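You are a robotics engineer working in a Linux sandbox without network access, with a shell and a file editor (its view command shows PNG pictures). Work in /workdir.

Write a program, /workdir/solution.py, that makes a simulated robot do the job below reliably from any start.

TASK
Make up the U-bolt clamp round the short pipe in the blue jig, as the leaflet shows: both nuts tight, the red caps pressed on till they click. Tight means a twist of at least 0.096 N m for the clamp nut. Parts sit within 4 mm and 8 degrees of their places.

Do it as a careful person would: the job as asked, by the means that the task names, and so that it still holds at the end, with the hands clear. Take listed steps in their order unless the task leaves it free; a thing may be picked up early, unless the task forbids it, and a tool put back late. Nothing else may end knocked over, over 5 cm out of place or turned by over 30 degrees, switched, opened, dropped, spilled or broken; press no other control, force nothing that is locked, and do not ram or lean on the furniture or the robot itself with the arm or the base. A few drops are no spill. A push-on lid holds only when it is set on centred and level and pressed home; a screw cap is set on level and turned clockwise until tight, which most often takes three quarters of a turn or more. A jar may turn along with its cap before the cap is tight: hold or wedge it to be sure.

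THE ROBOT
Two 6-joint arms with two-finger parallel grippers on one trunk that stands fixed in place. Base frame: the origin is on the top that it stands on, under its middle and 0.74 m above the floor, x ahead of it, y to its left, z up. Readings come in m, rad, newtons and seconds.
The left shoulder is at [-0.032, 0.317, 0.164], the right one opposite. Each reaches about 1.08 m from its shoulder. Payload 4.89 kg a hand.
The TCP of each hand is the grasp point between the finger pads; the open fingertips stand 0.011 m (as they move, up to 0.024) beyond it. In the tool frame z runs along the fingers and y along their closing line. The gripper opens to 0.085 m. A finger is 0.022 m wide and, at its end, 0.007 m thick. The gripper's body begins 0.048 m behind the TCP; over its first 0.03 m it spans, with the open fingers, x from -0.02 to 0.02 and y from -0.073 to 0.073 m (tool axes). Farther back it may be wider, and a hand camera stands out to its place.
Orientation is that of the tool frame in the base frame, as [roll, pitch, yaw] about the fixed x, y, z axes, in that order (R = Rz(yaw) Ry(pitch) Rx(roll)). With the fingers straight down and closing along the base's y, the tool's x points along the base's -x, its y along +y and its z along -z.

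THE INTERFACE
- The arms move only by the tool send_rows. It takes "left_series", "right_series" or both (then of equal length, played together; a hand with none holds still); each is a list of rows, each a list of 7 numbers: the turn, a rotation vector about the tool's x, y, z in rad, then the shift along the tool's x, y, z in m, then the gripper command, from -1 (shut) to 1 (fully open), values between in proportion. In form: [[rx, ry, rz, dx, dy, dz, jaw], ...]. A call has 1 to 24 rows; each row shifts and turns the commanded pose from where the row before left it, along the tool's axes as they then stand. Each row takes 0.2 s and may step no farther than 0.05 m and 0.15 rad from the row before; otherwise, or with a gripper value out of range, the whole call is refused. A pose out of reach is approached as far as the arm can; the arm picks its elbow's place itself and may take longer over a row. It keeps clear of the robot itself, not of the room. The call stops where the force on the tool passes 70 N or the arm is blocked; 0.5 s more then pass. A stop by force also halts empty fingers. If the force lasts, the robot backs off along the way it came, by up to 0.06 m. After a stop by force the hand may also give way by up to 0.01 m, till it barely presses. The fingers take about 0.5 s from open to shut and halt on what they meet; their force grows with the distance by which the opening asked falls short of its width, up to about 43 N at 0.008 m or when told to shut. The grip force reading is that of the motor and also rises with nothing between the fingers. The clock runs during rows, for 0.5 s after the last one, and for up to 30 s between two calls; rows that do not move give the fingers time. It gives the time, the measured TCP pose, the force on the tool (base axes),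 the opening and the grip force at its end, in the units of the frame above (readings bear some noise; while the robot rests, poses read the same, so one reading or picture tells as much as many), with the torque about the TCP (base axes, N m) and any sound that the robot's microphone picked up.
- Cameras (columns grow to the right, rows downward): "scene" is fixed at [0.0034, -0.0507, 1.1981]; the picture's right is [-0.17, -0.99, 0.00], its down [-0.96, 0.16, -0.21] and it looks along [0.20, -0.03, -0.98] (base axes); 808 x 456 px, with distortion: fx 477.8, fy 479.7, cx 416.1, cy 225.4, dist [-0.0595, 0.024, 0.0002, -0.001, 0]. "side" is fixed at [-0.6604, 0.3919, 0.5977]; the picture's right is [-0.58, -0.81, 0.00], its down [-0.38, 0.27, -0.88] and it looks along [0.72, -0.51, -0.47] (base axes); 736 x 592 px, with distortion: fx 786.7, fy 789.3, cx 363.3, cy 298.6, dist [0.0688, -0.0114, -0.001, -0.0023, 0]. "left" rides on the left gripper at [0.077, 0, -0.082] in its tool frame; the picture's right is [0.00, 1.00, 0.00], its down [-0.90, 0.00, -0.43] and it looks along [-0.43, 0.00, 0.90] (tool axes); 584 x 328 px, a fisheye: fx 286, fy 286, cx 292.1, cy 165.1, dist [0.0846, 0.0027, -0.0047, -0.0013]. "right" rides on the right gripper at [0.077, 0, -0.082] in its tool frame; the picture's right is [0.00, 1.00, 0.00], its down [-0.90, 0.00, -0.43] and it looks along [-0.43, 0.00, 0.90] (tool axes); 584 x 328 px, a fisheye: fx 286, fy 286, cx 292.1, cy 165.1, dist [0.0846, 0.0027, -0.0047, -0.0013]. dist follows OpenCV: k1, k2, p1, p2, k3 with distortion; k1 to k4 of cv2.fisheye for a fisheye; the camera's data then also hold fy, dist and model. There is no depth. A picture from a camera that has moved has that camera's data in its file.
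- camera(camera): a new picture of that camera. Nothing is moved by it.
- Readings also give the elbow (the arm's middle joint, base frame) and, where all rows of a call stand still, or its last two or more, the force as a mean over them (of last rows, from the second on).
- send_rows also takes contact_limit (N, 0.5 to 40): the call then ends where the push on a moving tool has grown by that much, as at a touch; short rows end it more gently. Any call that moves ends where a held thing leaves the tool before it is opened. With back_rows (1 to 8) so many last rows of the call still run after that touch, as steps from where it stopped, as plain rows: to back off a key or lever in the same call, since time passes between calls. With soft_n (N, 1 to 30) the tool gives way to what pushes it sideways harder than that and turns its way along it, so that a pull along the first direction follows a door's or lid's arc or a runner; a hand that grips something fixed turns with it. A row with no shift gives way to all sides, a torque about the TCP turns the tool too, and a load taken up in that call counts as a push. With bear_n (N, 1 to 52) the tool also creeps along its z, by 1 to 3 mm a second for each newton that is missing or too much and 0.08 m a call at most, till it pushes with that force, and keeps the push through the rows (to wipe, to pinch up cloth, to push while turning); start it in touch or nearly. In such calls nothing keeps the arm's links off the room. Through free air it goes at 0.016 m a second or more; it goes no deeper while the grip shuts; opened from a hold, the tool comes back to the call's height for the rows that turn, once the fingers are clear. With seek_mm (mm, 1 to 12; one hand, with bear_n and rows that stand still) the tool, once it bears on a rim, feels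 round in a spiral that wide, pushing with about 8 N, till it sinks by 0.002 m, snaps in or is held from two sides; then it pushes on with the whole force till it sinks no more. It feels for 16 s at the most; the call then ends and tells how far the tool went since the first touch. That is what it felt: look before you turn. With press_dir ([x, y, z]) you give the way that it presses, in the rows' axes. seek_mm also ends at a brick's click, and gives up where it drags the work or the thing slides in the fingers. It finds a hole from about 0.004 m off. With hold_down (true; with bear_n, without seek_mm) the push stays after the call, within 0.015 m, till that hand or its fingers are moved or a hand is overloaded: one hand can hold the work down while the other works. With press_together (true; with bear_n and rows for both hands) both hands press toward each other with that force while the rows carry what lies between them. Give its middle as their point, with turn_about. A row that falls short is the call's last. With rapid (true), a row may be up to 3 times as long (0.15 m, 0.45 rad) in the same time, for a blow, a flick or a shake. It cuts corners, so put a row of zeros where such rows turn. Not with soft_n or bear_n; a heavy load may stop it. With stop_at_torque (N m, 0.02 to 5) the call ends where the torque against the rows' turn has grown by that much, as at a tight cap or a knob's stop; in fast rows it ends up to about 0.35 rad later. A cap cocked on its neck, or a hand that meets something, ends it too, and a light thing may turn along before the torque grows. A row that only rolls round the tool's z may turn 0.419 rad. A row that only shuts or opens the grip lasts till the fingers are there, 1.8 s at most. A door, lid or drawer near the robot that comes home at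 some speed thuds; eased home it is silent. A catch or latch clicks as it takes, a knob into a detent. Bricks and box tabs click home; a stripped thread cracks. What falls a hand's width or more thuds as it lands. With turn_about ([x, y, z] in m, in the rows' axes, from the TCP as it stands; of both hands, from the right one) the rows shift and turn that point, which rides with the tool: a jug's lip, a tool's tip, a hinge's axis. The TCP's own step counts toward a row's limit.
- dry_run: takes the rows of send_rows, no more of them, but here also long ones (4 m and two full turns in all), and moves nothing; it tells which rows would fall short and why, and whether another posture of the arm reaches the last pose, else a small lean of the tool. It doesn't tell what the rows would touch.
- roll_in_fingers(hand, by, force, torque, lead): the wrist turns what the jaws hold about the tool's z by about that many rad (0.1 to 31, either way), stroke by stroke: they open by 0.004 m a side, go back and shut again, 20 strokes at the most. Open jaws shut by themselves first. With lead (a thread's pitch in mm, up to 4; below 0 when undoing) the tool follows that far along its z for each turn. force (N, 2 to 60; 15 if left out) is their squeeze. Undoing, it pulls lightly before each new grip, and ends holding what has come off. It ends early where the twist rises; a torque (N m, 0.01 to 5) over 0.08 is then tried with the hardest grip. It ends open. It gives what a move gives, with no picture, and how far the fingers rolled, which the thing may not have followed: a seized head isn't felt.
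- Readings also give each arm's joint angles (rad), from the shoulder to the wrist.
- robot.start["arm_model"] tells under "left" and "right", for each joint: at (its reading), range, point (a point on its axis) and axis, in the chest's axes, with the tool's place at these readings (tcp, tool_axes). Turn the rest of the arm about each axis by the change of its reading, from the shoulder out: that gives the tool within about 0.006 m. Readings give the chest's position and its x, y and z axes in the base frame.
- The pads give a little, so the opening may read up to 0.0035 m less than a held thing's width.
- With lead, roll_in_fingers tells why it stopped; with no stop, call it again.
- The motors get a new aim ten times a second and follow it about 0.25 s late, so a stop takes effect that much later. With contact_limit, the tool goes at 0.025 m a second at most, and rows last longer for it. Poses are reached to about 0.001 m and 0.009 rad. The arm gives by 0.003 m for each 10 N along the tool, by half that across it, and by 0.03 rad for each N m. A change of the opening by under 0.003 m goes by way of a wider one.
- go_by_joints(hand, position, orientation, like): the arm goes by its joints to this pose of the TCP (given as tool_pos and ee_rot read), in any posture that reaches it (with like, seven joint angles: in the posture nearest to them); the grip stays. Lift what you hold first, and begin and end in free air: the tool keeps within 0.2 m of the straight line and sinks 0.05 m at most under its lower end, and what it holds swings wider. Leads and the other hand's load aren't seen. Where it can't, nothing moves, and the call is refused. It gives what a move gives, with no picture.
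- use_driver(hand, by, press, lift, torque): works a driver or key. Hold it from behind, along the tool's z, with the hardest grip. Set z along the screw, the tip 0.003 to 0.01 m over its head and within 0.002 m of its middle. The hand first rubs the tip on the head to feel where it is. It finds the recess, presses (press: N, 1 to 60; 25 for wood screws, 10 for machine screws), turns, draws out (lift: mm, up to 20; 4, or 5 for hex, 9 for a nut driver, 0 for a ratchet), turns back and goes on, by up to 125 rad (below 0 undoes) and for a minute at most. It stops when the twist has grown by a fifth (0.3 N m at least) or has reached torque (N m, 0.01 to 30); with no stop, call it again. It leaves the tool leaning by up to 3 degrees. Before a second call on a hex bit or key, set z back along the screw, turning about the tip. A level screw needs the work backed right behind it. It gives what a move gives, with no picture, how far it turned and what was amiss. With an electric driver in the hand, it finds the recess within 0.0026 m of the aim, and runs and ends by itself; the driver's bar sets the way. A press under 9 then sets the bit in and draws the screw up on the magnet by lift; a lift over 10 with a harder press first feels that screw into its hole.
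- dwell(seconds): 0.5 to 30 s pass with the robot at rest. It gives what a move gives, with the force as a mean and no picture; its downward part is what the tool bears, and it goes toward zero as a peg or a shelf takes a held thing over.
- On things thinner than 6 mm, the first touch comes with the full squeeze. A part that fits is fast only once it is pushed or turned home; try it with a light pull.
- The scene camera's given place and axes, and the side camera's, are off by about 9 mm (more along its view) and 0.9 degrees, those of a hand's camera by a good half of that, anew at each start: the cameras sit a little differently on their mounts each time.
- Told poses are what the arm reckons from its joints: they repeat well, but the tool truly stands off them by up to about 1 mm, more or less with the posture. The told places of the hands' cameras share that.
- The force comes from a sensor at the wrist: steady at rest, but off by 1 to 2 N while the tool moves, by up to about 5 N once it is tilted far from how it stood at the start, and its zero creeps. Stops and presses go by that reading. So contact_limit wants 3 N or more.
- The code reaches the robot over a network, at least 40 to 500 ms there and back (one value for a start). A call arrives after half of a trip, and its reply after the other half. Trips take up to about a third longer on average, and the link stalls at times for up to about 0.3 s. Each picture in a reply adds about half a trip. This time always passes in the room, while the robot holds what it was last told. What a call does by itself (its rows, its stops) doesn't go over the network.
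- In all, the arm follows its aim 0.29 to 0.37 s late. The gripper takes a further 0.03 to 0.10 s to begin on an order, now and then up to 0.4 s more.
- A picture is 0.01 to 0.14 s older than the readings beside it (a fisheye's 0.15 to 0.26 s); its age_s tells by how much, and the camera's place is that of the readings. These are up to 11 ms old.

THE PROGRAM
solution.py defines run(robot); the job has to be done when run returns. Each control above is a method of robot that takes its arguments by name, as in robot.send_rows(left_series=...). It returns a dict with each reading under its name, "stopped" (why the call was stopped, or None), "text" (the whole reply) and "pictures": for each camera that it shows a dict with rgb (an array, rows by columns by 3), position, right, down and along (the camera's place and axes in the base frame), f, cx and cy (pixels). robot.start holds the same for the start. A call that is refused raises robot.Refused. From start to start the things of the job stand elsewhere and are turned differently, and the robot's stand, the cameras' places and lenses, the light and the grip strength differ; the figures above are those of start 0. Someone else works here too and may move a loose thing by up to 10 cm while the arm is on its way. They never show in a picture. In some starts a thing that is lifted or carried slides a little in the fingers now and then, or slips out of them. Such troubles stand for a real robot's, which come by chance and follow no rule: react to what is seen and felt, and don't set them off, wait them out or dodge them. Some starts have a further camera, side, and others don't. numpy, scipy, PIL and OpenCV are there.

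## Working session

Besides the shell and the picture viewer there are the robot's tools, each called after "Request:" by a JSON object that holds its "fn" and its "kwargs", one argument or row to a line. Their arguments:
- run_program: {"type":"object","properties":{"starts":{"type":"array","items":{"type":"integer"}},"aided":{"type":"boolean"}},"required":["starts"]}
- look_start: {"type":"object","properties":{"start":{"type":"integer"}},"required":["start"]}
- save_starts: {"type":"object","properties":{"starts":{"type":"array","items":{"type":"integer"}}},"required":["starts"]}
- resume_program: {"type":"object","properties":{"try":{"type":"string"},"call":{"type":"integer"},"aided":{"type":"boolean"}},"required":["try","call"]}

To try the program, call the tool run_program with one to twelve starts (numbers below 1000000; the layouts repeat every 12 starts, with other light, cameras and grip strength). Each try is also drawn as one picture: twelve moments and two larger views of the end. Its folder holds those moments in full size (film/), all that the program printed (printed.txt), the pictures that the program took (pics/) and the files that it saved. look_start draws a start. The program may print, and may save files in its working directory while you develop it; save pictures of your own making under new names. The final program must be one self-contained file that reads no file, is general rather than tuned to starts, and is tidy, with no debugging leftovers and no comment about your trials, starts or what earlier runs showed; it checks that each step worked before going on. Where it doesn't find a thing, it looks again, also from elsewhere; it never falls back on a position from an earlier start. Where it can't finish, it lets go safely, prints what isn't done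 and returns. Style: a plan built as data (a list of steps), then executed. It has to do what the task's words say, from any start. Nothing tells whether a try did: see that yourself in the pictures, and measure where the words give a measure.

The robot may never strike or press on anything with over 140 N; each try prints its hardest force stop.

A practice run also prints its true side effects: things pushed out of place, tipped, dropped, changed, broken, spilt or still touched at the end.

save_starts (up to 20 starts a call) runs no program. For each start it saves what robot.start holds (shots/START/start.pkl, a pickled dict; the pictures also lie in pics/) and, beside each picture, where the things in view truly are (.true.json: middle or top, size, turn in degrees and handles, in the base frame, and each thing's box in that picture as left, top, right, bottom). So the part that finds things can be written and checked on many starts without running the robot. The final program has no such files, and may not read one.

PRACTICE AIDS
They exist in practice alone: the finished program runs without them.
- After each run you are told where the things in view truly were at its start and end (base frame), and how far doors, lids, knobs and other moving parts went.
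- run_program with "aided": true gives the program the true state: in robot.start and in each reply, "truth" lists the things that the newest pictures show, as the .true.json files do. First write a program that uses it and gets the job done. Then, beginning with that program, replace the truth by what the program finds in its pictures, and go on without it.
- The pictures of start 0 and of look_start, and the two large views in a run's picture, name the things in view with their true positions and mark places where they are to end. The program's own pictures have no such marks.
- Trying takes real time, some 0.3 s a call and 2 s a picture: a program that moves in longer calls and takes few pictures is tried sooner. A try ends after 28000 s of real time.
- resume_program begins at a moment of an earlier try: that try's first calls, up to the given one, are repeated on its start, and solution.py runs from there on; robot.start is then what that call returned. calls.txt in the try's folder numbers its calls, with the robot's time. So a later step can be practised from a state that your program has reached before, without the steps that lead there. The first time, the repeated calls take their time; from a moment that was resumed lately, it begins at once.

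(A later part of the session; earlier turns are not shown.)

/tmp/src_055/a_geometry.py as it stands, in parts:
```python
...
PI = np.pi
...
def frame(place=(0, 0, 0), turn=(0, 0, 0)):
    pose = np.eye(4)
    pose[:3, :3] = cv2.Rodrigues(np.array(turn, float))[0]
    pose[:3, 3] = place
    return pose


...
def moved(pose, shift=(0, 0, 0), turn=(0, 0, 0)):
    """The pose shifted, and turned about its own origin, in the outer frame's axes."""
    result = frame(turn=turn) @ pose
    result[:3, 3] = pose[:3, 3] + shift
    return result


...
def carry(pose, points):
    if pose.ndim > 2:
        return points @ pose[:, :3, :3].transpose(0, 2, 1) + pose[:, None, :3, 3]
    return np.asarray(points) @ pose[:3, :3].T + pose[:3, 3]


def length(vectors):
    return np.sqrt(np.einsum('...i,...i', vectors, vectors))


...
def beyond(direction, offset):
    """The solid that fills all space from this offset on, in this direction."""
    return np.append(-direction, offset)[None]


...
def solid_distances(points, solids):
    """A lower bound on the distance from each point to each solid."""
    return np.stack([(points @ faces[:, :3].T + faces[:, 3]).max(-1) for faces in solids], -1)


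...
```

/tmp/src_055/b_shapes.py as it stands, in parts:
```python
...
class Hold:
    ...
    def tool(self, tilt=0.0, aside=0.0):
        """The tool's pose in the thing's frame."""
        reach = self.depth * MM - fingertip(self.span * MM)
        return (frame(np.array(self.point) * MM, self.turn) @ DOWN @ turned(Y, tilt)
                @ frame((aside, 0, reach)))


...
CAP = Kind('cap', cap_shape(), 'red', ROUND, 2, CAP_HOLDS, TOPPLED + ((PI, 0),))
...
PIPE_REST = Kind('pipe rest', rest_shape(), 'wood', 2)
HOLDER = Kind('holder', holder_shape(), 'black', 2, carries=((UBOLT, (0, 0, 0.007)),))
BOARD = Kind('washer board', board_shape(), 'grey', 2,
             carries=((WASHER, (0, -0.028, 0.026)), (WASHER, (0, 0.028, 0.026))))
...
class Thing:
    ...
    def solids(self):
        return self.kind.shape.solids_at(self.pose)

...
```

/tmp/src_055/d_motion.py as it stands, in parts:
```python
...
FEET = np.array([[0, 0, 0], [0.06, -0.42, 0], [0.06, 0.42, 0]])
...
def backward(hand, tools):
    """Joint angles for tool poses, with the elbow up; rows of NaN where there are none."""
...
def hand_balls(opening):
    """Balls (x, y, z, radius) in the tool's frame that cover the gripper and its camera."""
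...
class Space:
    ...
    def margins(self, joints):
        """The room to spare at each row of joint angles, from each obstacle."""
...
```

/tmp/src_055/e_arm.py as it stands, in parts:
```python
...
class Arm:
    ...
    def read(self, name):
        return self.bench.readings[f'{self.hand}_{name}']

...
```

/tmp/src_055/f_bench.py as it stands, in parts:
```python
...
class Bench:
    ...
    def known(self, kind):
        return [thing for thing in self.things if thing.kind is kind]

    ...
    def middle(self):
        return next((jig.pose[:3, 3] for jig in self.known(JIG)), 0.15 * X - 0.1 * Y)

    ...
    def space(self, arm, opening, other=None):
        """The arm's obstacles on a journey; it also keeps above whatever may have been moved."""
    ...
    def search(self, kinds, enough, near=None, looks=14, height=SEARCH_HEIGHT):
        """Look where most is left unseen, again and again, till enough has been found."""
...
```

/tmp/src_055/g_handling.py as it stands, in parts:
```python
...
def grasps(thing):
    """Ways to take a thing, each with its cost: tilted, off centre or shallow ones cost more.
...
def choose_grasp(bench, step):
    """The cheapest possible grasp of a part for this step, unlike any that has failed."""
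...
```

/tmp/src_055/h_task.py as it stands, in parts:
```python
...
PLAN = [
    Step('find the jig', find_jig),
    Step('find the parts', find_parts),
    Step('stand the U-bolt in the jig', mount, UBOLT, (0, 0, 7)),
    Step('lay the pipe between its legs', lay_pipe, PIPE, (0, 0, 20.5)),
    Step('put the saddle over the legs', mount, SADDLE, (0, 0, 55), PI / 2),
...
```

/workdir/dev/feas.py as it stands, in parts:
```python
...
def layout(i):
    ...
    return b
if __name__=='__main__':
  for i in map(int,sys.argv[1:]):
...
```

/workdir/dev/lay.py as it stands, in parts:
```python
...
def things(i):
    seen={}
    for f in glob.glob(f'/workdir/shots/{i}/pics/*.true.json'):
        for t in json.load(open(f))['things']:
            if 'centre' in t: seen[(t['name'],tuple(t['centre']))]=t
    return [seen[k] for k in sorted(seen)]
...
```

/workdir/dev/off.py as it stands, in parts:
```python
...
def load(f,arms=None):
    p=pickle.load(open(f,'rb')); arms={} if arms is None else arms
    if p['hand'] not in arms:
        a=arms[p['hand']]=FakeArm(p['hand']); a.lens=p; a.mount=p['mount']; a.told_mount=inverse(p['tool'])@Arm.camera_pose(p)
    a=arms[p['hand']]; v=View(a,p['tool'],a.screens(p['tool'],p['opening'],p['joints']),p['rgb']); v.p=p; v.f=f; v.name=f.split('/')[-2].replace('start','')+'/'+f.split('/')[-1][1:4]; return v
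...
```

Request:
{"fn": "run_program", "kwargs": {
  "starts": [212,213,214,215,216,217,218,219,220,221,222,223]
}}

```text
start 212: the program ran to its end; ended at 1076 s after 437 calls; force stops 0; side effects: none; picture: runs/058_start212/film.png
truly, at the start (base frame, m): u-bolt middle [0.157, 0.112, 0.051], turned -63.0 degrees; short pipe middle [0.245, 0.042, 0.021], turned -111.0 degrees; saddle middle [0.06, 0.255, 0.008], turned 143.0 degrees; clamp washer middle [0.25, -0.282, 0.027], turned -76.0 degrees; clamp washer middle [0.264, -0.336, 0.027], turned -76.0 degrees; clamp nut middle [0.088, -0.069, 0.005], turned -13.0 degrees; red thread cap middle [0.154, -0.22, 0.008], turned 162.0 degrees; clamp nut middle [0.052, -0.273, 0.005], turned 147.0 degrees; red thread cap middle [0.282, -0.094, 0.008], turned 164.0 degrees; leaflet middle [0.446, -0.095, 0.133], turned -81.0 degrees; washer board middle [0.257, -0.309, 0.015], turned -76.0 degrees; rack post middle [0.261, -0.664, 0.128], turned -90.0 degrees
truly, at the end (base frame, m): u-bolt middle [0.19, -0.081, 0.051], turned -90.0 degrees; short pipe middle [0.191, -0.08, 0.042], turned -89.0 degrees; saddle middle [0.19, -0.08, 0.063], turned 90.0 degrees; clamp washer middle [0.191, -0.053, 0.073], turned -32.0 degrees; clamp washer middle [0.19, -0.109, 0.073], turned -61.0 degrees; clamp nut middle [0.19, -0.109, 0.08], turned -89.0 degrees; red thread cap middle [0.191, -0.109, 0.094], turned 178.0 degrees; clamp nut middle [0.191, -0.053, 0.081], turned -151.0 degrees; red thread cap middle [0.191, -0.054, 0.096], turned 149.0 degrees
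The clamp is made up: both nuts are tight and both caps have clicked.

start 213: the program ran to its end; ended at 1228 s after 510 calls; force stops 0; side effects: none; picture: runs/058_start213/film.png
truly, at the start (base frame, m): u-bolt middle [0.201, 0.088, 0.051], turned -61.0 degrees; short pipe middle [0.316, 0.292, 0.021], turned 110.0 degrees; saddle middle [0.319, 0.187, 0.008], turned 80.0 degrees; clamp washer middle [0.216, -0.274, 0.027], turned -90.0 degrees; clamp washer middle [0.216, -0.33, 0.027], turned -90.0 degrees; clamp nut middle [0.004, -0.281, 0.005], turned -58.0 degrees; red thread cap middle [0.234, -0.211, 0.008], turned 43.0 degrees; clamp nut middle [0.129, -0.259, 0.005], turned 89.0 degrees; red thread cap middle [0.241, -0.176, 0.008], turned 2.0 degrees; leaflet middle [0.472, -0.113, 0.133], turned -89.0 degrees; rack post middle [0.261, -0.664, 0.128], turned -90.0 degrees; rack post middle [0.261, -0.736, 0.128], turned -90.0 degrees
truly, at the end (base frame, m): u-bolt middle [0.191, -0.08, 0.051], turned -90.0 degrees; short pipe middle [0.192, -0.08, 0.042], turned 89.0 degrees; saddle middle [0.19, -0.081, 0.063], turned -91.0 degrees; clamp washer middle [0.191, -0.053, 0.074], turned -59.0 degrees; clamp washer middle [0.191, -0.109, 0.072], turned 179.0 degrees; clamp nut middle [0.191, -0.109, 0.08], turned -29.0 degrees; red thread cap middle [0.191, -0.109, 0.094], turned 28.0 degrees; clamp nut middle [0.191, -0.053, 0.081], turned 90.0 degrees; red thread cap middle [0.192, -0.054, 0.096], turned -13.0 degrees
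put the saddle over the legs: the saddle slipped out of the fingers
The clamp is made up: both nuts are tight and both caps have clicked.

start 214: the program ran to its end; ended at 1212 s after 498 calls; force stops 0; side effects: none; picture: runs/058_start214/film.png
truly, at the start (base frame, m): u-bolt middle [0.26, 0.151, 0.051], turned -72.0 degrees; short pipe middle [0.371, 0.317, 0.021], turned -90.0 degrees; saddle middle [0.054, 0.109, 0.008], turned 76.0 degrees; clamp washer middle [0.232, -0.222, 0.027], turned -114.0 degrees; clamp washer middle [0.209, -0.274, 0.027], turned -114.0 degrees; clamp nut middle [0.259, -0.117, 0.005], turned -169.0 degrees; red thread cap middle [0.023, -0.109, 0.008], turned -51.0 degrees; clamp nut middle [0.1, -0.11, 0.005], turned -72.0 degrees; red thread cap middle [0.11, -0.026, 0.008], turned 109.0 degrees; leaflet middle [0.459, -0.069, 0.133], turned -87.0 degrees; washer board middle [0.22, -0.248, 0.015], turned -114.0 degrees; rack post middle [0.261, -0.614, 0.128], turned -90.0 degrees; black holder middle [0.26, 0.151, 0.026], turned -72.0 degrees; rack post middle [0.261, -0.686, 0.128], turned -90.0 degrees
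truly, at the end (base frame, m): u-bolt middle [0.19, -0.029, 0.051], turned -90.0 degrees; short pipe middle [0.191, -0.03, 0.042], turned -90.0 degrees; saddle middle [0.19, -0.029, 0.063], turned 91.0 degrees; clamp washer middle [0.19, -0.001, 0.072], turned -4.0 degrees; clamp washer middle [0.19, -0.057, 0.074], turned -84.0 degrees; clamp nut middle [0.191, -0.001, 0.08], turned 90.0 degrees; red thread cap middle [0.191, -0.001, 0.094], turned -127.0 degrees; clamp nut middle [0.19, -0.057, 0.081], turned -152.0 degrees; red thread cap middle [0.19, -0.057, 0.095], turned -58.0 degrees
put on the left nut: the nut lies too near the robot for this grasp
The clamp is made up: both nuts are tight and both caps have clicked.

start 215: the program ran to its end; ended at 1098 s after 470 calls; force stops 0; side effects: none; picture: runs/058_start215/film.png
truly, at the start (base frame, m): u-bolt middle [0.171, 0.108, 0.051], turned -120.0 degrees; short pipe middle [0.04, 0.274, 0.021], turned -8.0 degrees; saddle middle [0.329, 0.287, 0.008], turned 5.0 degrees; clamp washer middle [0.087, -0.245, 0.027], turned -51.0 degrees; clamp washer middle [0.122, -0.288, 0.027], turned -51.0 degrees; clamp nut middle [0.078, -0.129, 0.005], turned 16.0 degrees; red thread cap middle [0.082, -0.089, 0.008], turned -25.0 degrees; clamp nut middle [0.277, -0.163, 0.005], turned -121.0 degrees; red thread cap middle [0.235, -0.405, 0.008], turned 140.0 degrees; leaflet middle [0.434, -0.065, 0.133], turned -94.0 degrees; black holder middle [0.171, 0.107, 0.026], turned -120.0 degrees
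truly, at the end (base frame, m): u-bolt middle [0.19, -0.081, 0.051], turned -90.0 degrees; short pipe middle [0.189, -0.08, 0.042], turned -90.0 degrees; saddle middle [0.19, -0.08, 0.064], turned -89.0 degrees; clamp washer middle [0.19, -0.053, 0.073], turned -105.0 degrees; clamp washer middle [0.19, -0.109, 0.073], turned -118.0 degrees; clamp nut middle [0.191, -0.053, 0.08], turned 31.0 degrees; red thread cap middle [0.191, -0.053, 0.095], turned 20.0 degrees; clamp nut middle [0.191, -0.109, 0.08], turned -149.0 degrees; red thread cap middle [0.191, -0.109, 0.094], turned 156.0 degrees
lay the pipe between its legs: the pipe is not where it was seen
The clamp is made up: both nuts are tight and both caps have clicked.

start 216: the program ran to its end; ended at 1090 s after 536 calls; force stops 0; side effects: none; picture: runs/058_start216/film.png
truly, at the start (base frame, m): u-bolt middle [0.207, 0.146, 0.051], turned -82.0 degrees; short pipe middle [0.296, 0.295, 0.021], turned 52.0 degrees; saddle middle [0.001, 0.165, 0.008], turned 68.0 degrees; clamp washer middle [0.164, -0.155, 0.027], turned -75.0 degrees; clamp washer middle [0.178, -0.209, 0.027], turned -75.0 degrees; clamp nut middle [0.131, -0.323, 0.005], turned 49.0 degrees; red thread cap middle [0.065, -0.266, 0.008], turned 102.0 degrees; clamp nut middle [0.238, 0.049, 0.005], turned -153.0 degrees; red thread cap middle [-0.004, -0.282, 0.008], turned 28.0 degrees; leaflet middle [0.413, -0.057, 0.133], turned -76.0 degrees; rack post middle [0.211, -0.614, 0.128], turned -90.0 degrees; rack post middle [0.211, -0.686, 0.128], turned -90.0 degrees; washer board middle [0.171, -0.182, 0.015], turned -75.0 degrees; post holder middle [0.215, -0.65, 0.015], turned -90.0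 degrees; black holder middle [0.208, 0.146, 0.026], turned -82.0 degrees
truly, at the end (base frame, m): u-bolt middle [0.14, -0.029, 0.051], turned -90.0 degrees; short pipe middle [0.14, -0.03, 0.042], turned -88.0 degrees; saddle middle [0.14, -0.029, 0.063], turned -90.0 degrees; clamp washer middle [0.141, -0.001, 0.072], turned 44.0 degrees; clamp washer middle [0.14, -0.057, 0.074], turned -19.0 degrees; clamp nut middle [0.141, -0.057, 0.081], turned -30.0 degrees; red thread cap middle [0.141, -0.001, 0.094], turned 56.0 degrees; clamp nut middle [0.141, -0.001, 0.08], turned 150.0 degrees; red thread cap middle [0.141, -0.057, 0.095], turned 135.0 degrees
put on the right nut: the nut lies too near the robot for this grasp
The clamp is made up: both nuts are tight and both caps have clicked.

start 217: the program ran to its end; ended at 1249 s after 471 calls; force stops 0; side effects: none; picture: runs/058_start217/film.png
truly, at the start (base frame, m): u-bolt middle [0.136, 0.124, 0.051], turned -59.0 degrees; short pipe middle [0.292, 0.064, 0.021], turned 50.0 degrees; saddle middle [0.283, 0.229, 0.008], turned 131.0 degrees; clamp washer middle [0.246, -0.287, 0.027], turned -99.0 degrees; clamp washer middle [0.237, -0.342, 0.027], turned -99.0 degrees; clamp nut middle [0.261, -0.067, 0.005], turned 19.0 degrees; red thread cap middle [0.107, -0.029, 0.008], turned -89.0 degrees; clamp nut middle [0.046, -0.244, 0.005], turned 156.0 degrees; red thread cap middle [0.148, -0.006, 0.008], turned -65.0 degrees; leaflet middle [0.463, -0.014, 0.133], turned -87.0 degrees; washer board middle [0.242, -0.314, 0.015], turned -99.0 degrees; pipe rest middle [0.2, 0.24, 0.01], turned -90.0 degrees
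truly, at the end (base frame, m): u-bolt middle [0.19, -0.079, 0.051], turned -91.0 degrees; short pipe middle [0.189, -0.08, 0.042], turned 91.0 degrees; saddle middle [0.19, -0.079, 0.063], turned 89.0 degrees; clamp washer middle [0.19, -0.051, 0.073], turned -44.0 degrees; clamp washer middle [0.19, -0.107, 0.073], turned -126.0 degrees; clamp nut middle [0.19, -0.107, 0.08], turned -32.0 degrees; red thread cap middle [0.19, -0.051, 0.096], turned -45.0 degrees; clamp nut middle [0.19, -0.051, 0.08], turned 150.0 degrees; red thread cap middle [0.074, 0.031, 0.008], turned -55.0 degrees
put on the left cap: the cap is not where it was seen
put on the right cap: neither hand can get at the cap
put on the right cap: neither hand can get at the cap
put on the right cap: neither hand can get at the cap
put on the right cap: neither hand can get at the cap
put on the right cap: neither hand can get at the cap
put on the right cap: neither hand can get at the cap
put on the right cap: neither hand can get at the cap
put on the right cap: neither hand can get at the cap
put on the right cap: neither hand can get at the cap
put on the right cap: neither hand can get at the cap
Not done: put on the right cap; press the left cap till it clicks; press the right cap till it clicks; set the clamp upright

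start 218: the program ran to its end; ended at 1096 s after 461 calls; force stops 0; side effects: none; picture: runs/058_start218/film.png
truly, at the start (base frame, m): u-bolt middle [0.166, 0.09, 0.051], turned -87.0 degrees; short pipe middle [0.084, 0.049, 0.021], turned 2.0 degrees; saddle middle [0.305, 0.145, 0.008], turned -149.0 degrees; clamp washer middle [0.233, -0.263, 0.027], turned -99.0 degrees; clamp washer middle [0.224, -0.319, 0.027], turned -99.0 degrees; clamp nut middle [0.341, -0.142, 0.005], turned -163.0 degrees; red thread cap middle [0.307, -0.322, 0.008], turned -111.0 degrees; clamp nut middle [0.082, -0.113, 0.005], turned 88.0 degrees; red thread cap middle [0.32, -0.387, 0.008], turned 7.0 degrees; rack post middle [0.261, -0.664, 0.128], turned -90.0 degrees; rack post middle [0.261, -0.736, 0.128], turned -90.0 degrees; leaflet middle [0.484, -0.165, 0.133], turned -94.0 degrees; washer board middle [0.229, -0.291, 0.015], turned -99.0 degrees; post holder middle [0.265, -0.7, 0.015], turned -90.0 degrees; black holder middle [0.167, 0.09, 0.026], turned -87.0 degrees; yellow sign middle [0.151, -0.74, 0.03], turned -90.0 degrees
truly, at the end (base frame, m): u-bolt middle [0.19, -0.079, 0.051], turned -90.0 degrees; short pipe middle [0.189, -0.08, 0.042], turned -91.0 degrees; saddle middle [0.19, -0.079, 0.063], turned -90.0 degrees; clamp washer middle [0.19, -0.051, 0.072], turned -61.0 degrees; clamp washer middle [0.19, -0.107, 0.074], turned -91.0 degrees; clamp nut middle [0.191, -0.107, 0.081], turned -150.0 degrees; red thread cap middle [0.191, -0.051, 0.094], turned -97.0 degrees; clamp nut middle [0.191, -0.051, 0.08], turned 31.0 degrees; red thread cap middle [0.191, -0.107, 0.095], turned 53.0 degrees
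The clamp is made up: both nuts are tight and both caps have clicked.

start 219: the program ran to its end; ended at 1098 s after 463 calls; force stops 0; side effects: uc vee was pushed out of place; picture: runs/058_start219/film.png
truly, at the start (base frame, m): u-bolt middle [0.229, 0.18, 0.051], turned -90.0 degrees; short pipe middle [0.054, 0.249, 0.021], turned -18.0 degrees; saddle middle [0.31, 0.031, 0.008], turned 48.0 degrees; clamp washer middle [0.168, -0.142, 0.027], turned -97.0 degrees; clamp washer middle [0.161, -0.197, 0.027], turned -97.0 degrees; clamp nut middle [0.178, -0.309, 0.005], turned 119.0 degrees; red thread cap middle [0.167, 0.123, 0.008], turned -132.0 degrees; clamp nut middle [-0.023, -0.097, 0.005], turned 99.0 degrees; red thread cap middle [0.322, -0.164, 0.008], turned 36.0 degrees; leaflet middle [0.471, 0.028, 0.133], turned -87.0 degrees; black holder middle [0.23, 0.18, 0.026], turned -90.0 degrees
truly, at the end (base frame, m): u-bolt middle [0.19, -0.03, 0.051], turned -90.0 degrees; short pipe middle [0.188, -0.03, 0.042], turned 91.0 degrees; saddle middle [0.19, -0.031, 0.063], turned 90.0 degrees; clamp washer middle [0.19, -0.003, 0.074], turned -91.0 degrees; clamp washer middle [0.19, -0.059, 0.072], turned -121.0 degrees; clamp nut middle [0.19, -0.059, 0.079], turned -150.0 degrees; red thread cap middle [0.191, -0.06, 0.094], turned -176.0 degrees; clamp nut middle [0.191, -0.003, 0.081], turned -151.0 degrees; red thread cap middle [0.191, -0.004, 0.095], turned 21.0 degrees
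lay the pipe between its legs: the pipe slipped out of the fingers
The clamp is made up: both nuts are tight and both caps have clicked.

start 220: the program ran to its end; ended at 1055 s after 433 calls; force stops 0; side effects: none; picture: runs/058_start220/film.png
truly, at the start (base frame, m): u-bolt middle [0.224, 0.102, 0.051], turned -96.0 degrees; short pipe middle [0.108, 0.107, 0.021], turned 120.0 degrees; saddle middle [0.045, -0.103, 0.008], turned 112.0 degrees; clamp washer middle [0.235, -0.328, 0.027], turned -104.0 degrees; clamp washer middle [0.222, -0.382, 0.027], turned -104.0 degrees; clamp nut middle [0.081, -0.189, 0.005], turned -43.0 degrees; red thread cap middle [0.252, -0.178, 0.008], turned 34.0 degrees; clamp nut middle [0.259, 0.009, 0.005], turned -135.0 degrees; red thread cap middle [0.166, -0.217, 0.008], turned 160.0 degrees; leaflet middle [0.438, 0.011, 0.133], turned -98.0 degrees; rack post middle [0.261, -0.664, 0.128], turned -90.0 degrees; rack post middle [0.261, -0.736, 0.128], turned -90.0 degrees; black holder middle [0.225, 0.102, 0.026], turned -96.0 degrees; post holder middle [0.265, -0.7, 0.015], turned -90.0 degrees; washer board middle [0.228, -0.355, 0.015], turned -104.0 degrees
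truly, at the end (base frame, m): u-bolt middle [0.19, -0.08, 0.051], turned -90.0 degrees; short pipe middle [0.191, -0.08, 0.042], turned 91.0 degrees; saddle middle [0.19, -0.08, 0.063], turned 90.0 degrees; clamp washer middle [0.191, -0.053, 0.073], turned -61.0 degrees; clamp washer middle [0.191, -0.109, 0.073], turned -66.0 degrees; clamp nut middle [0.191, -0.109, 0.08], turned -31.0 degrees; red thread cap middle [0.191, -0.053, 0.095], turned 48.0 degrees; clamp nut middle [0.191, -0.053, 0.08], turned -90.0 degrees; red thread cap middle [0.191, -0.109, 0.094], turned 175.0 degrees
The clamp is made up: both nuts are tight and both caps have clicked.

start 221: the program ran to its end; ended at 1195 s after 525 calls; force stops 0; side effects: none; picture: runs/058_start221/film.png
truly, at the start (base frame, m): u-bolt middle [0.25, 0.151, 0.051], turned -76.0 degrees; short pipe middle [0.027, 0.094, 0.021], turned 95.0 degrees; saddle middle [0.375, 0.29, 0.008], turned 120.0 degrees; clamp washer middle [0.233, -0.261, 0.027], turned -93.0 degrees; clamp washer middle [0.23, -0.317, 0.027], turned -93.0 degrees; clamp nut middle [0.4, -0.342, 0.005], turned -5.0 degrees; red thread cap middle [0.194, -0.17, 0.008], turned -46.0 degrees; clamp nut middle [0.067, -0.058, 0.005], turned 100.0 degrees; red thread cap middle [0.041, -0.264, 0.008], turned 8.0 degrees; leaflet middle [0.457, -0.029, 0.133], turned -93.0 degrees; black holder middle [0.25, 0.151, 0.026], turned -76.0 degrees
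truly, at the end (base frame, m): u-bolt middle [0.19, -0.029, 0.051], turned -90.0 degrees; short pipe middle [0.189, -0.03, 0.042], turned 89.0 degrees; saddle middle [0.19, -0.029, 0.063], turned 89.0 degrees; clamp washer middle [0.19, -0.001, 0.072], turned -14.0 degrees; clamp washer middle [0.19, -0.057, 0.074], turned -92.0 degrees; clamp nut middle [0.189, -0.001, 0.08], turned 30.0 degrees; red thread cap middle [0.189, -0.001, 0.094], turned -1.0 degrees; clamp nut middle [0.189, -0.057, 0.081], turned -45.0 degrees; red thread cap middle [0.189, -0.057, 0.095], turned 55.0 degrees
The clamp is made up: both nuts are tight and both caps have clicked.

start 222: the program ran to its end; ended at 1226 s after 581 calls; force stops 0; side effects: none; picture: runs/058_start222/film.png
truly, at the start (base frame, m): u-bolt middle [0.285, 0.073, 0.051], turned -91.0 degrees; short pipe middle [0.097, 0.16, 0.021], turned -114.0 degrees; saddle middle [0.303, -0.123, 0.008], turned -147.0 degrees; clamp washer middle [0.272, -0.242, 0.027], turned -71.0 degrees; clamp washer middle [0.289, -0.295, 0.027], turned -71.0 degrees; clamp nut middle [0.101, -0.229, 0.005], turned -173.0 degrees; red thread cap middle [0.138, -0.32, 0.008], turned -48.0 degrees; clamp nut middle [-0.019, -0.347, 0.005], turned 139.0 degrees; red thread cap middle [0.087, -0.16, 0.008], turned 76.0 degrees; rack post middle [0.261, -0.736, 0.128], turned -90.0 degrees; rack post middle [0.261, -0.664, 0.128], turned -90.0 degrees; leaflet middle [0.483, -0.113, 0.133], turned -97.0 degrees; post holder middle [0.265, -0.7, 0.015], turned -90.0 degrees; black holder middle [0.286, 0.073, 0.026], turned -91.0 degrees; yellow sign middle [0.151, -0.74, 0.03], turned -90.0 degrees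; bin rail middle [0.115, -0.74, 0.033], turned -90.0 degrees
truly, at the end (base frame, m): u-bolt middle [0.19, -0.079, 0.051], turned -90.0 degrees; short pipe middle [0.191, -0.08, 0.042], turned -89.0 degrees; saddle middle [0.19, -0.079, 0.063], turned -90.0 degrees; clamp washer middle [0.19, -0.051, 0.072], turned -76.0 degrees; clamp washer middle [0.19, -0.107, 0.074], turned 52.0 degrees; clamp nut middle [0.191, -0.051, 0.079], turned -151.0 degrees; red thread cap middle [0.191, -0.106, 0.095], turned 87.0 degrees; clamp nut middle [0.191, -0.107, 0.081], turned -31.0 degrees; red thread cap middle [0.191, -0.051, 0.095], turned 91.0 degrees
put on the right nut: the nut lies too near the robot for this grasp
The clamp is made up: both nuts are tight and both caps have clicked.

start 223: the program ran to its end; ended at 1110 s after 497 calls; force stops 0; side effects: none; picture: runs/058_start223/film.png
truly, at the start (base frame, m): u-bolt middle [0.287, 0.115, 0.051], turned -88.0 degrees; short pipe middle [0.278, -0.01, 0.021], turned -1.0 degrees; saddle middle [0.063, -0.096, 0.008], turned -45.0 degrees; clamp washer middle [0.302, -0.264, 0.027], turned -74.0 degrees; clamp washer middle [0.318, -0.318, 0.027], turned -74.0 degrees; clamp nut middle [-0.018, -0.178, 0.005], turned -38.0 degrees; red thread cap middle [0.291, -0.123, 0.008], turned 81.0 degrees; clamp nut middle [0.291, -0.166, 0.005], turned 39.0 degrees; red thread cap middle [0.116, -0.304, 0.008], turned -11.0 degrees; leaflet middle [0.459, 0.036, 0.133], turned -89.0 degrees; rack post middle [0.261, -0.664, 0.128], turned -90.0 degrees; rack post middle [0.261, -0.736, 0.128], turned -90.0 degrees; washer board middle [0.31, -0.291, 0.015], turned -74.0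 degrees; black holder middle [0.287, 0.115, 0.026], turned -88.0 degrees
truly, at the end (base frame, m): u-bolt middle [0.19, -0.079, 0.051], turned -90.0 degrees; short pipe middle [0.19, -0.08, 0.042], turned -93.0 degrees; saddle middle [0.19, -0.079, 0.063], turned -91.0 degrees; clamp washer middle [0.19, -0.051, 0.072], turned 49.0 degrees; clamp washer middle [0.19, -0.107, 0.074], turned 56.0 degrees; clamp nut middle [0.19, -0.107, 0.081], turned -152.0 degrees; red thread cap middle [0.189, -0.051, 0.094], turned 127.0 degrees; clamp nut middle [0.19, -0.051, 0.079], turned 91.0 degrees; red thread cap middle [0.189, -0.106, 0.095], turned 96.0 degrees
The clamp is made up: both nuts are tight and both caps have clicked.
```

```bash
cd /workdir && ls runs/058_start219/pics | grep png | tr '\n' ' ' | cut -c1-700; cat > /tmp/ps.py <<'E'
import cv2,numpy as np,sys,glob
d,lo,hi=sys.argv[1:4]; ims=[]
for f in sorted(glob.glob(f'/workdir/runs/{d}/pics/*.png')):
    n=int(f.split('/')[-1].split('_')[0])
    if int(lo)<=n<=int(hi):
        im=cv2.resize(cv2.imread(f),(438,246),interpolation=cv2.INTER_AREA); cv2.putText(im,f.split('/')[-1][:-4],(3,14),0,.5,(0,255,255),1); ims.append(im)
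ims=ims[:12]
while len(ims)%3: ims.append(ims[0]*0)
cv2.imwrite('/tmp/m.png',np.vstack([np.hstack(ims[i:i+3]) for i in range(0,len(ims),3)]))
E
python /tmp/ps.py 058_start219 110 230
```

```text
000_left.png 000_right.png 000_scene.png 000_side.png 001_right.png 002_left.png 009_right.png 015_right.png 018_right.png 022_right.png 025_right.png 028_right.png 037_left.png 040_left.png 044_left.png 046_left.png 050_left.png 054_left.png 057_left.png 060_left.png 064_left.png 070_left.png 074_left.png 089_left.png 098_left.png 108_right.png 111_right.png 128_right.png 132_right.png 134_right.png 140_right.png 143_right.png 156_right.png 166_right.png 180_right.png 185_right.png 189_right.png 203_right.png 211_right.png 216_right.png 219_right.png 232_right.png 243_right.png 247_right.png 250_right.png 262_right.png 271_right.png 277_right.png 280_right.png 294_right.png 305_right.png 31
```

View /tmp/m.png

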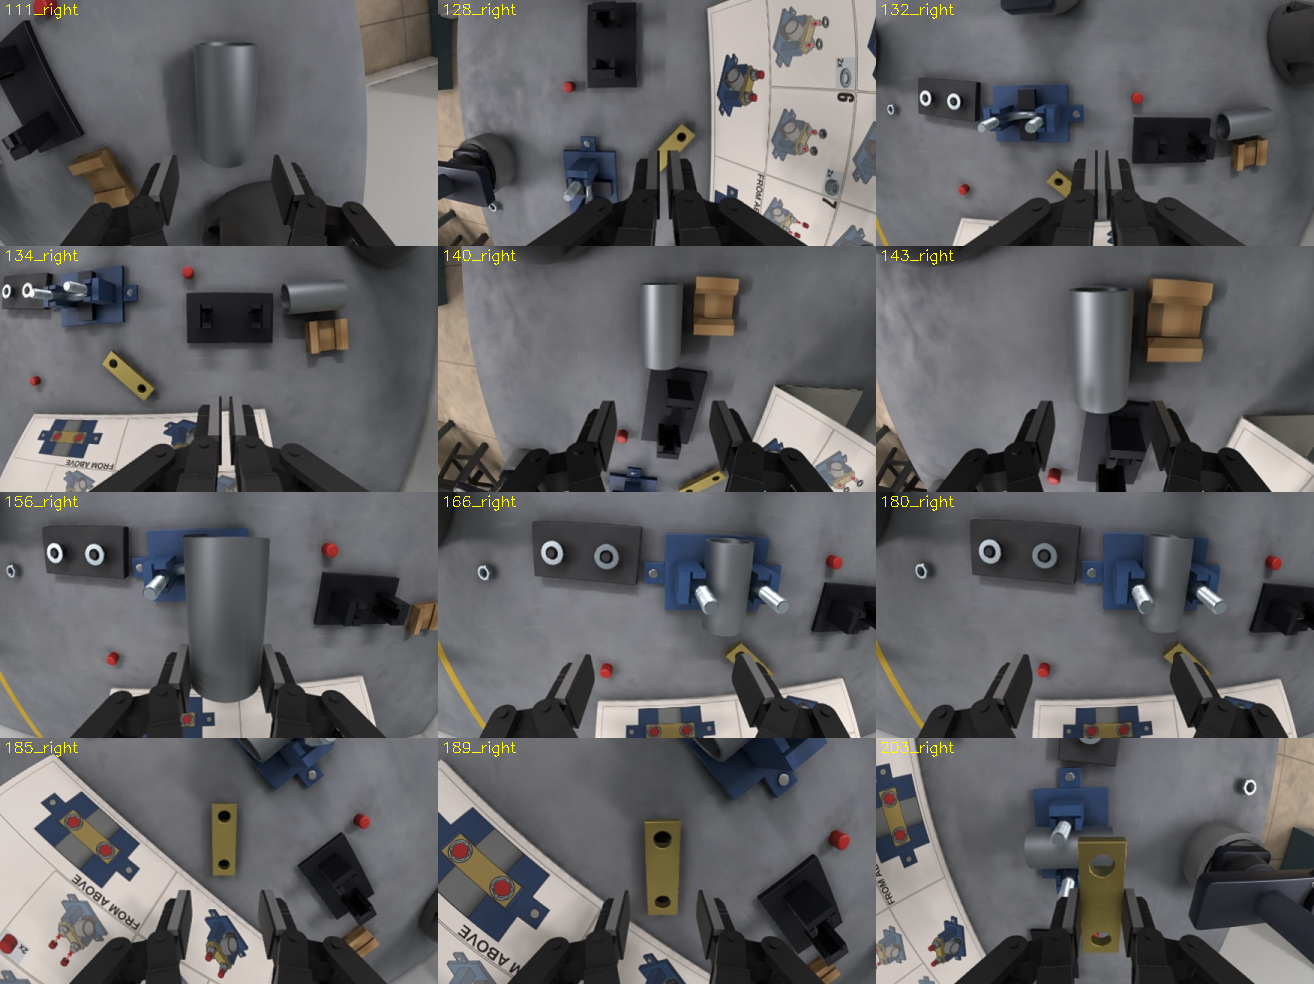

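```bash
cd /workdir && ls runs/058_start217/pics | grep png | tail -32 | tr '\n' ' '; cat > /tmp/t7.py <<'E'
import sys; sys.argv=sys.argv[:1]
exec(open('/workdir/dev/feas.py').read())
def bare(i,n=7):
    b=layout(i); b.things=[t for t in b.things if not t.kind.holds or t.kind in (PIPE_REST,HOLDER,BOARD)]
    for s in [s for s in PLAN if s.action in(mount,lay_pipe)][:n]: b.mounted[s]=Thing(s.kind,b.arms[0].jig@s.seat)
    return b
if __name__=='__main__':
  b=bare(1); st=[s for s in PLAN if s.kind is CAP][0]
  t=Thing(CAP,frame((.074,.031,0))); b.things.append(t)
  rows=[]
  for (c,g),a in itertools.product(grasps(t),b.arms):
    g=replace(g,arm=a,roomy=False); tool=g.tool
    J=backward(a.hand,[moved(tool,r*Z) for r in np.linspace(0,.125,6)])
    if np.isnan(J).any(): continue
    sp=replace(b.space(a,g.opening),balls=hand_balls(g.opening),things=b.solids(t)+[beyond(-Z,.004)],gap=.0005,berth=.007)
    m=sp.margins(J); rows.append((m.min(),m[0].min(),a.hand,np.unravel_index(m.argmin(),m.shape),tool[:3,2].round(2),tool[:3,0].round(2)))
  for r in sorted(rows,key=lambda r:-r[0])[:6]: print(r)
  for r in sorted(rows,key=lambda r:-r[1])[:6]: print(r)
E
OMP_NUM_THREADS=1 python /tmp/t7.py
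```

```text
233_left.png 246_left.png 254_left.png 259_left.png 263_left.png 276_left.png 287_left.png 292_left.png 296_left.png 309_left.png 319_left.png 322_left.png 334_left.png 341_left.png 433_left.png 436_left.png 445_left.png 448_left.png 463_left.png 472_left.png 475_left.png 486_left.png 494_left.png 500_left.png 502_left.png 504_left.png 507_left.png 509_left.png 511_left.png 513_left.png 515_left.png 518_left.png (np.float64(-0.0015495163816557564), np.float64(-0.0012656977810348137), 'right', (np.int64(4), np.int64(2)), array([-0.1 , -0.17, -0.98]), array([ 0.49,  0.85, -0.2 ]))
(np.float64(-0.0031539412985886446), np.float64(-0.0031539412985886446), 'right', (np.int64(0), np.int64(2)), array([-0.1 , -0.17, -0.98]), array([ 0.49,  0.85, -0.2 ]))
(np.float64(-0.003172377655895513), np.float64(-0.003172377655895513), 'right', (np.int64(0), np.int64(2)), array([-0.19, -0.33, -0.92]), array([-0.46, -0.8 ,  0.38]))
(np.float64(-0.003369311969074637), np.float64(-0.003369311969074637), 'right', (np.int64(0), np.int64(2)), array([-0.19, -0.33, -0.92]), array([-0.46, -0.8 ,  0.38]))
(np.float64(-0.0034898050115257416), np.float64(-0.0034898050115257416), 'right', (np.int64(0), np.int64(2)), array([-0.19, -0.33, -0.92]), array([-0.46, -0.8 ,  0.38]))
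(np.float64(-0.003584285199724681), np.float64(-0.0005290770535039224), 'right', (np.int64(3), np.int64(2)), array([-0.35, -0.61, -0.71]), array([-0.35, -0.61,  0.71]))
(np.float64(-0.018475088033365006), np.float64(0.005402590139820902), 'right', (np.int64(3), np.int64(2)), array([-0.56, -0.  , -0.83]), array([ 0.83, -0.  , -0.56]))
(np.float64(-0.018475088033365047), np.float64(0.005402590139820871), 'left', (np.int64(3), np.int64(2)), array([-0.56, -0.  , -0.83]), array([ 0.83, -0.  , -0.56]))
(np.float64(-0.018475088033365044), np.float64(0.005402590139820815), 'right', (np.int64(3), np.int64(2)), array([-0.56,  0.  , -0.83]), array([-0.83,  0.  ,  0.56]))
(np.float64(-0.018475088033365065), np.float64(0.005402590139820728), 'left', (np.int64(3), np.int64(2)), array([-0.56,  0.  , -0.83]), array([-0.83,  0.  ,  0.56]))
(np.float64(-0.03723029938890004), np.float64(0.00523739078535467), 'left', (np.int64(5), np.int64(17)), array([-0.33, -0.19, -0.92]), array([ 0.8 ,  0.46, -0.38]))
(np.float64(-0.005543504081204572), np.float64(0.0052373907853546665), 'right', (np.int64(4), np.int64(2)), array([-0.33, -0.19, -0.92]), array([ 0.8 ,  0.46, -0.38]))
```

```bash
cd /workdir && python /tmp/ps.py 058_start217 433 500; cat > /tmp/t8.py <<'E'
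import glob,pickle,numpy as np,re
for d in sorted(glob.glob('/workdir/runs/0[2-5]*')):
    try: L=open(d+'/printed.txt').read()
    except: continue
    m=re.search(r'the (\S+) is not where',L)
    if not m or re.search(m[1]+' slipped',L[:m.start()]): continue
    name={'U-bolt':'u-bolt'}.get(m[1],m[1]); seen=[]; st={}
    try: n0=int(re.findall(r'#(\d+)',open(d+'/log.txt').read().split('is not where')[0])[-1])
    except: continue
    for f in sorted(glob.glob(d+'/v*.pkl')):
        n=int(f.split('/')[-1][1:].split('_')[0])
        if n>n0+8: continue
        for t in pickle.load(open(f,'rb'))['truth'] or []:
            if t['name'].endswith(name) and t['centre'][2]<.06 and not any(np.hypot(*(np.array(t['centre'][:2])-s))<.005 for s in seen): seen.append(t['centre'][:2])
    print(d[-12:],name,seen)
E
python /tmp/t8.py
```

```text
/029_start36 u-bolt [[0.207, 0.146], [0.128, 0.084], [0.239, -0.299]]
/031_start31 pipe [[0.278, -0.01], [0.303, 0.006]]
/034_start40 pipe [[0.108, 0.107], [0.148, 0.156]]
/036_start38 pipe [[0.084, 0.049]]
/036_start47 pipe [[0.04, 0.274]]
/037_start46 pipe [[0.371, 0.317], [0.43, 0.361]]
/038_start55 nut [[-0.018, -0.178], [0.291, -0.166], [0.246, -0.232]]
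050_start102 pipe [[0.097, 0.16], [0.029, 0.181]]
/050_start60 pipe [[0.296, 0.295], [0.359, 0.282]]
/050_start61 saddle [[0.283, 0.229], [0.367, 0.253], [0.373, 0.255]]
/050_start65 pipe [[0.027, 0.094], [0.092, 0.106]]
/050_start66 nut [[0.101, -0.229], [-0.019, -0.347], [0.194, -0.227]]
/054_start74 cap [[0.307, -0.322], [0.32, -0.387], [0.345, -0.282]]
/054_start78 saddle [[0.303, -0.124], [0.308, -0.039]]
```

View /tmp/m.png

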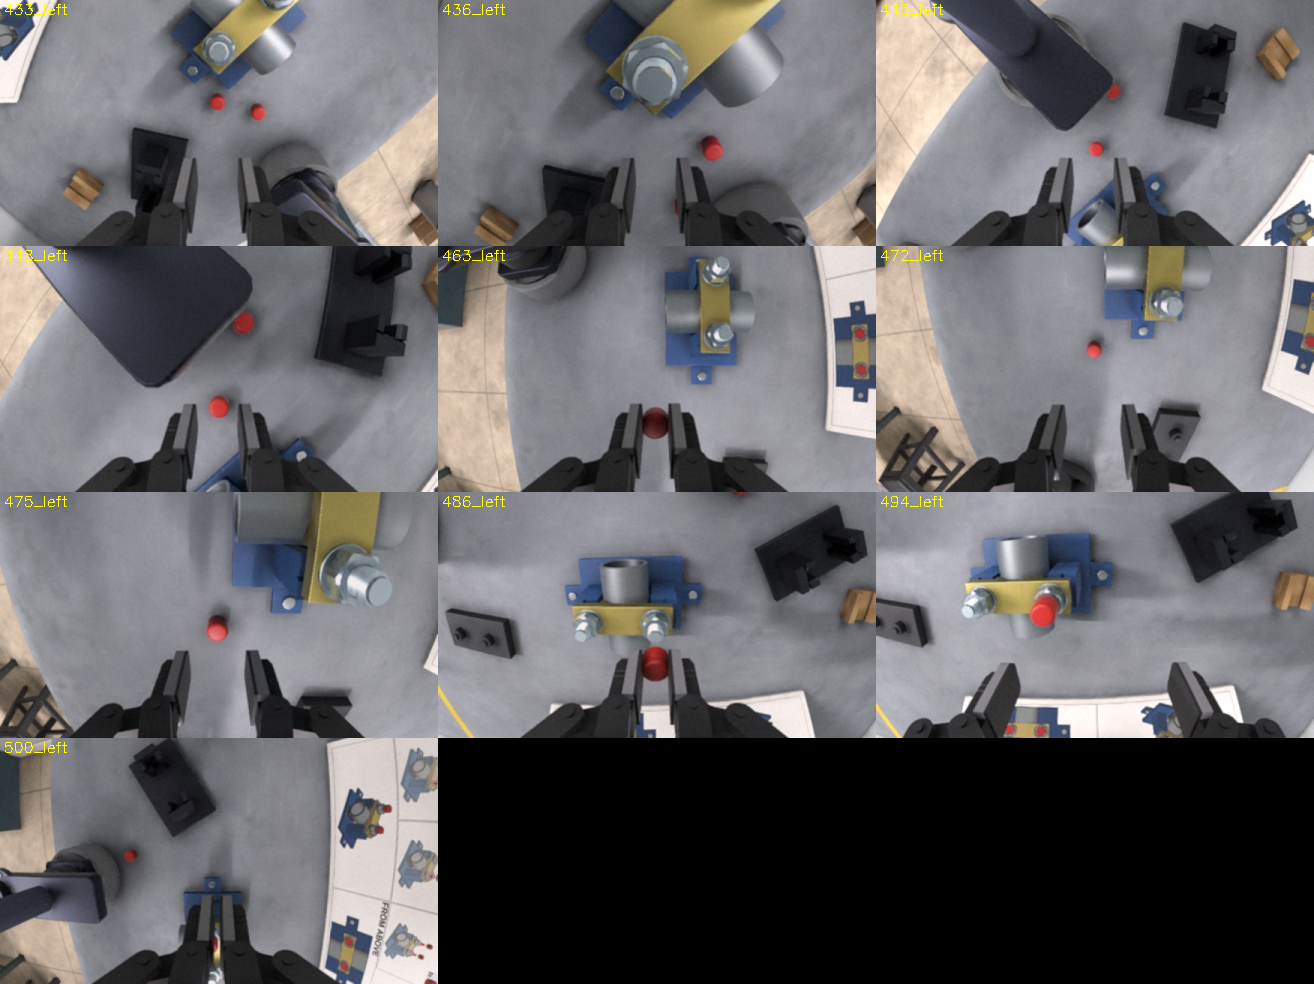

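```bash
cd /workdir && cat > dev/mc.py <<'E'
# development only: can a part that was moved by 6-10 cm still be taken?
import sys; ARGS=sys.argv[1:]; sys.argv=sys.argv[:1]
exec(open('/workdir/dev/feas.py').read())
STEPS=[s for s in PLAN if s.action in(mount,lay_pipe)]
LAY=functools.cache(lambda i:[(t.kind,t.pose) for t in layout(i).things])
BEN=functools.cache(layout)
def case(seed):
    rng=np.random.default_rng(seed)
    while True:
        i=int(rng.integers(12)); b=BEN(i); b.things=[Thing(k,p) for k,p in LAY(i)]; b.mounted={}
        n=rng.choice([1,1,2,2,5,7]); st=STEPS[n]
        for s in STEPS[:n]: b.mounted[s]=Thing(s.kind,b.arms[0].jig@s.seat); b.things=[t for t in b.things if t.kind is not s.kind]
        K=b.known(st.kind); t=K[rng.integers(len(K))]; b.things=[o for o in b.things if o.kind is not st.kind]
        a=rng.uniform(0,2*PI); t.pose=moved(t.pose,rng.uniform(.05,.1)*np.array([np.cos(a),np.sin(a),0]),rng.uniform(-.5,.5)*Z)
        V=carry(t.pose,np.vstack([t.kind.shape.vertices,t.kind.shape.cores]))
        if solid_distances(V,b.solids()).min()<.008 or V[:,0].min()<b.middle[0]-.24: continue
        if min(length((V-f)[:,:2]).min()-r for f,r in zip(FEET,(.052,.082,.082)))<.01: continue
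        b.things.append(t); return i,b,st,t
if __name__=='__main__':
    seeds=range(*map(int,ARGS[1:])) if ARGS[0]=='range' else map(int,ARGS)
    for seed in seeds:
        i,b,st,t=case(seed); t0=time.time(); P=t.pose
        try: g=choose_grasp(b,st); r=f'ok {g.arm.hand} {g.tool[:3,2].round(1)} {getattr(g,"aslant","")}'
        except Setback: r='FAIL'
        print(seed,i,st.kind.name,P[:2,3],round(np.degrees(np.arctan2(P[1,0],P[0,0]))),r,f'{time.time()-t0:.0f}s',flush=True)
E
(OMP_NUM_THREADS=1 timeout 560 python dev/mc.py range 0 600 2 > /tmp/mc1.txt & OMP_NUM_THREADS=1 timeout 560 python dev/mc.py range 1 600 2 > /tmp/mc2.txt; wait); cat /tmp/mc?.txt | wc -l; grep -h FAIL /tmp/mc?.txt | sort -k3,3
```

```text
600
194 11 cap [ 0.076 -0.015] 63 FAIL 8s
530 5 nut [ 0.098 -0.017] 179 FAIL 7s
556 5 nut [ 0.108 -0.026] -147 FAIL 7s
151 8 saddle [0.005 0.321] 154 FAIL 2s
```

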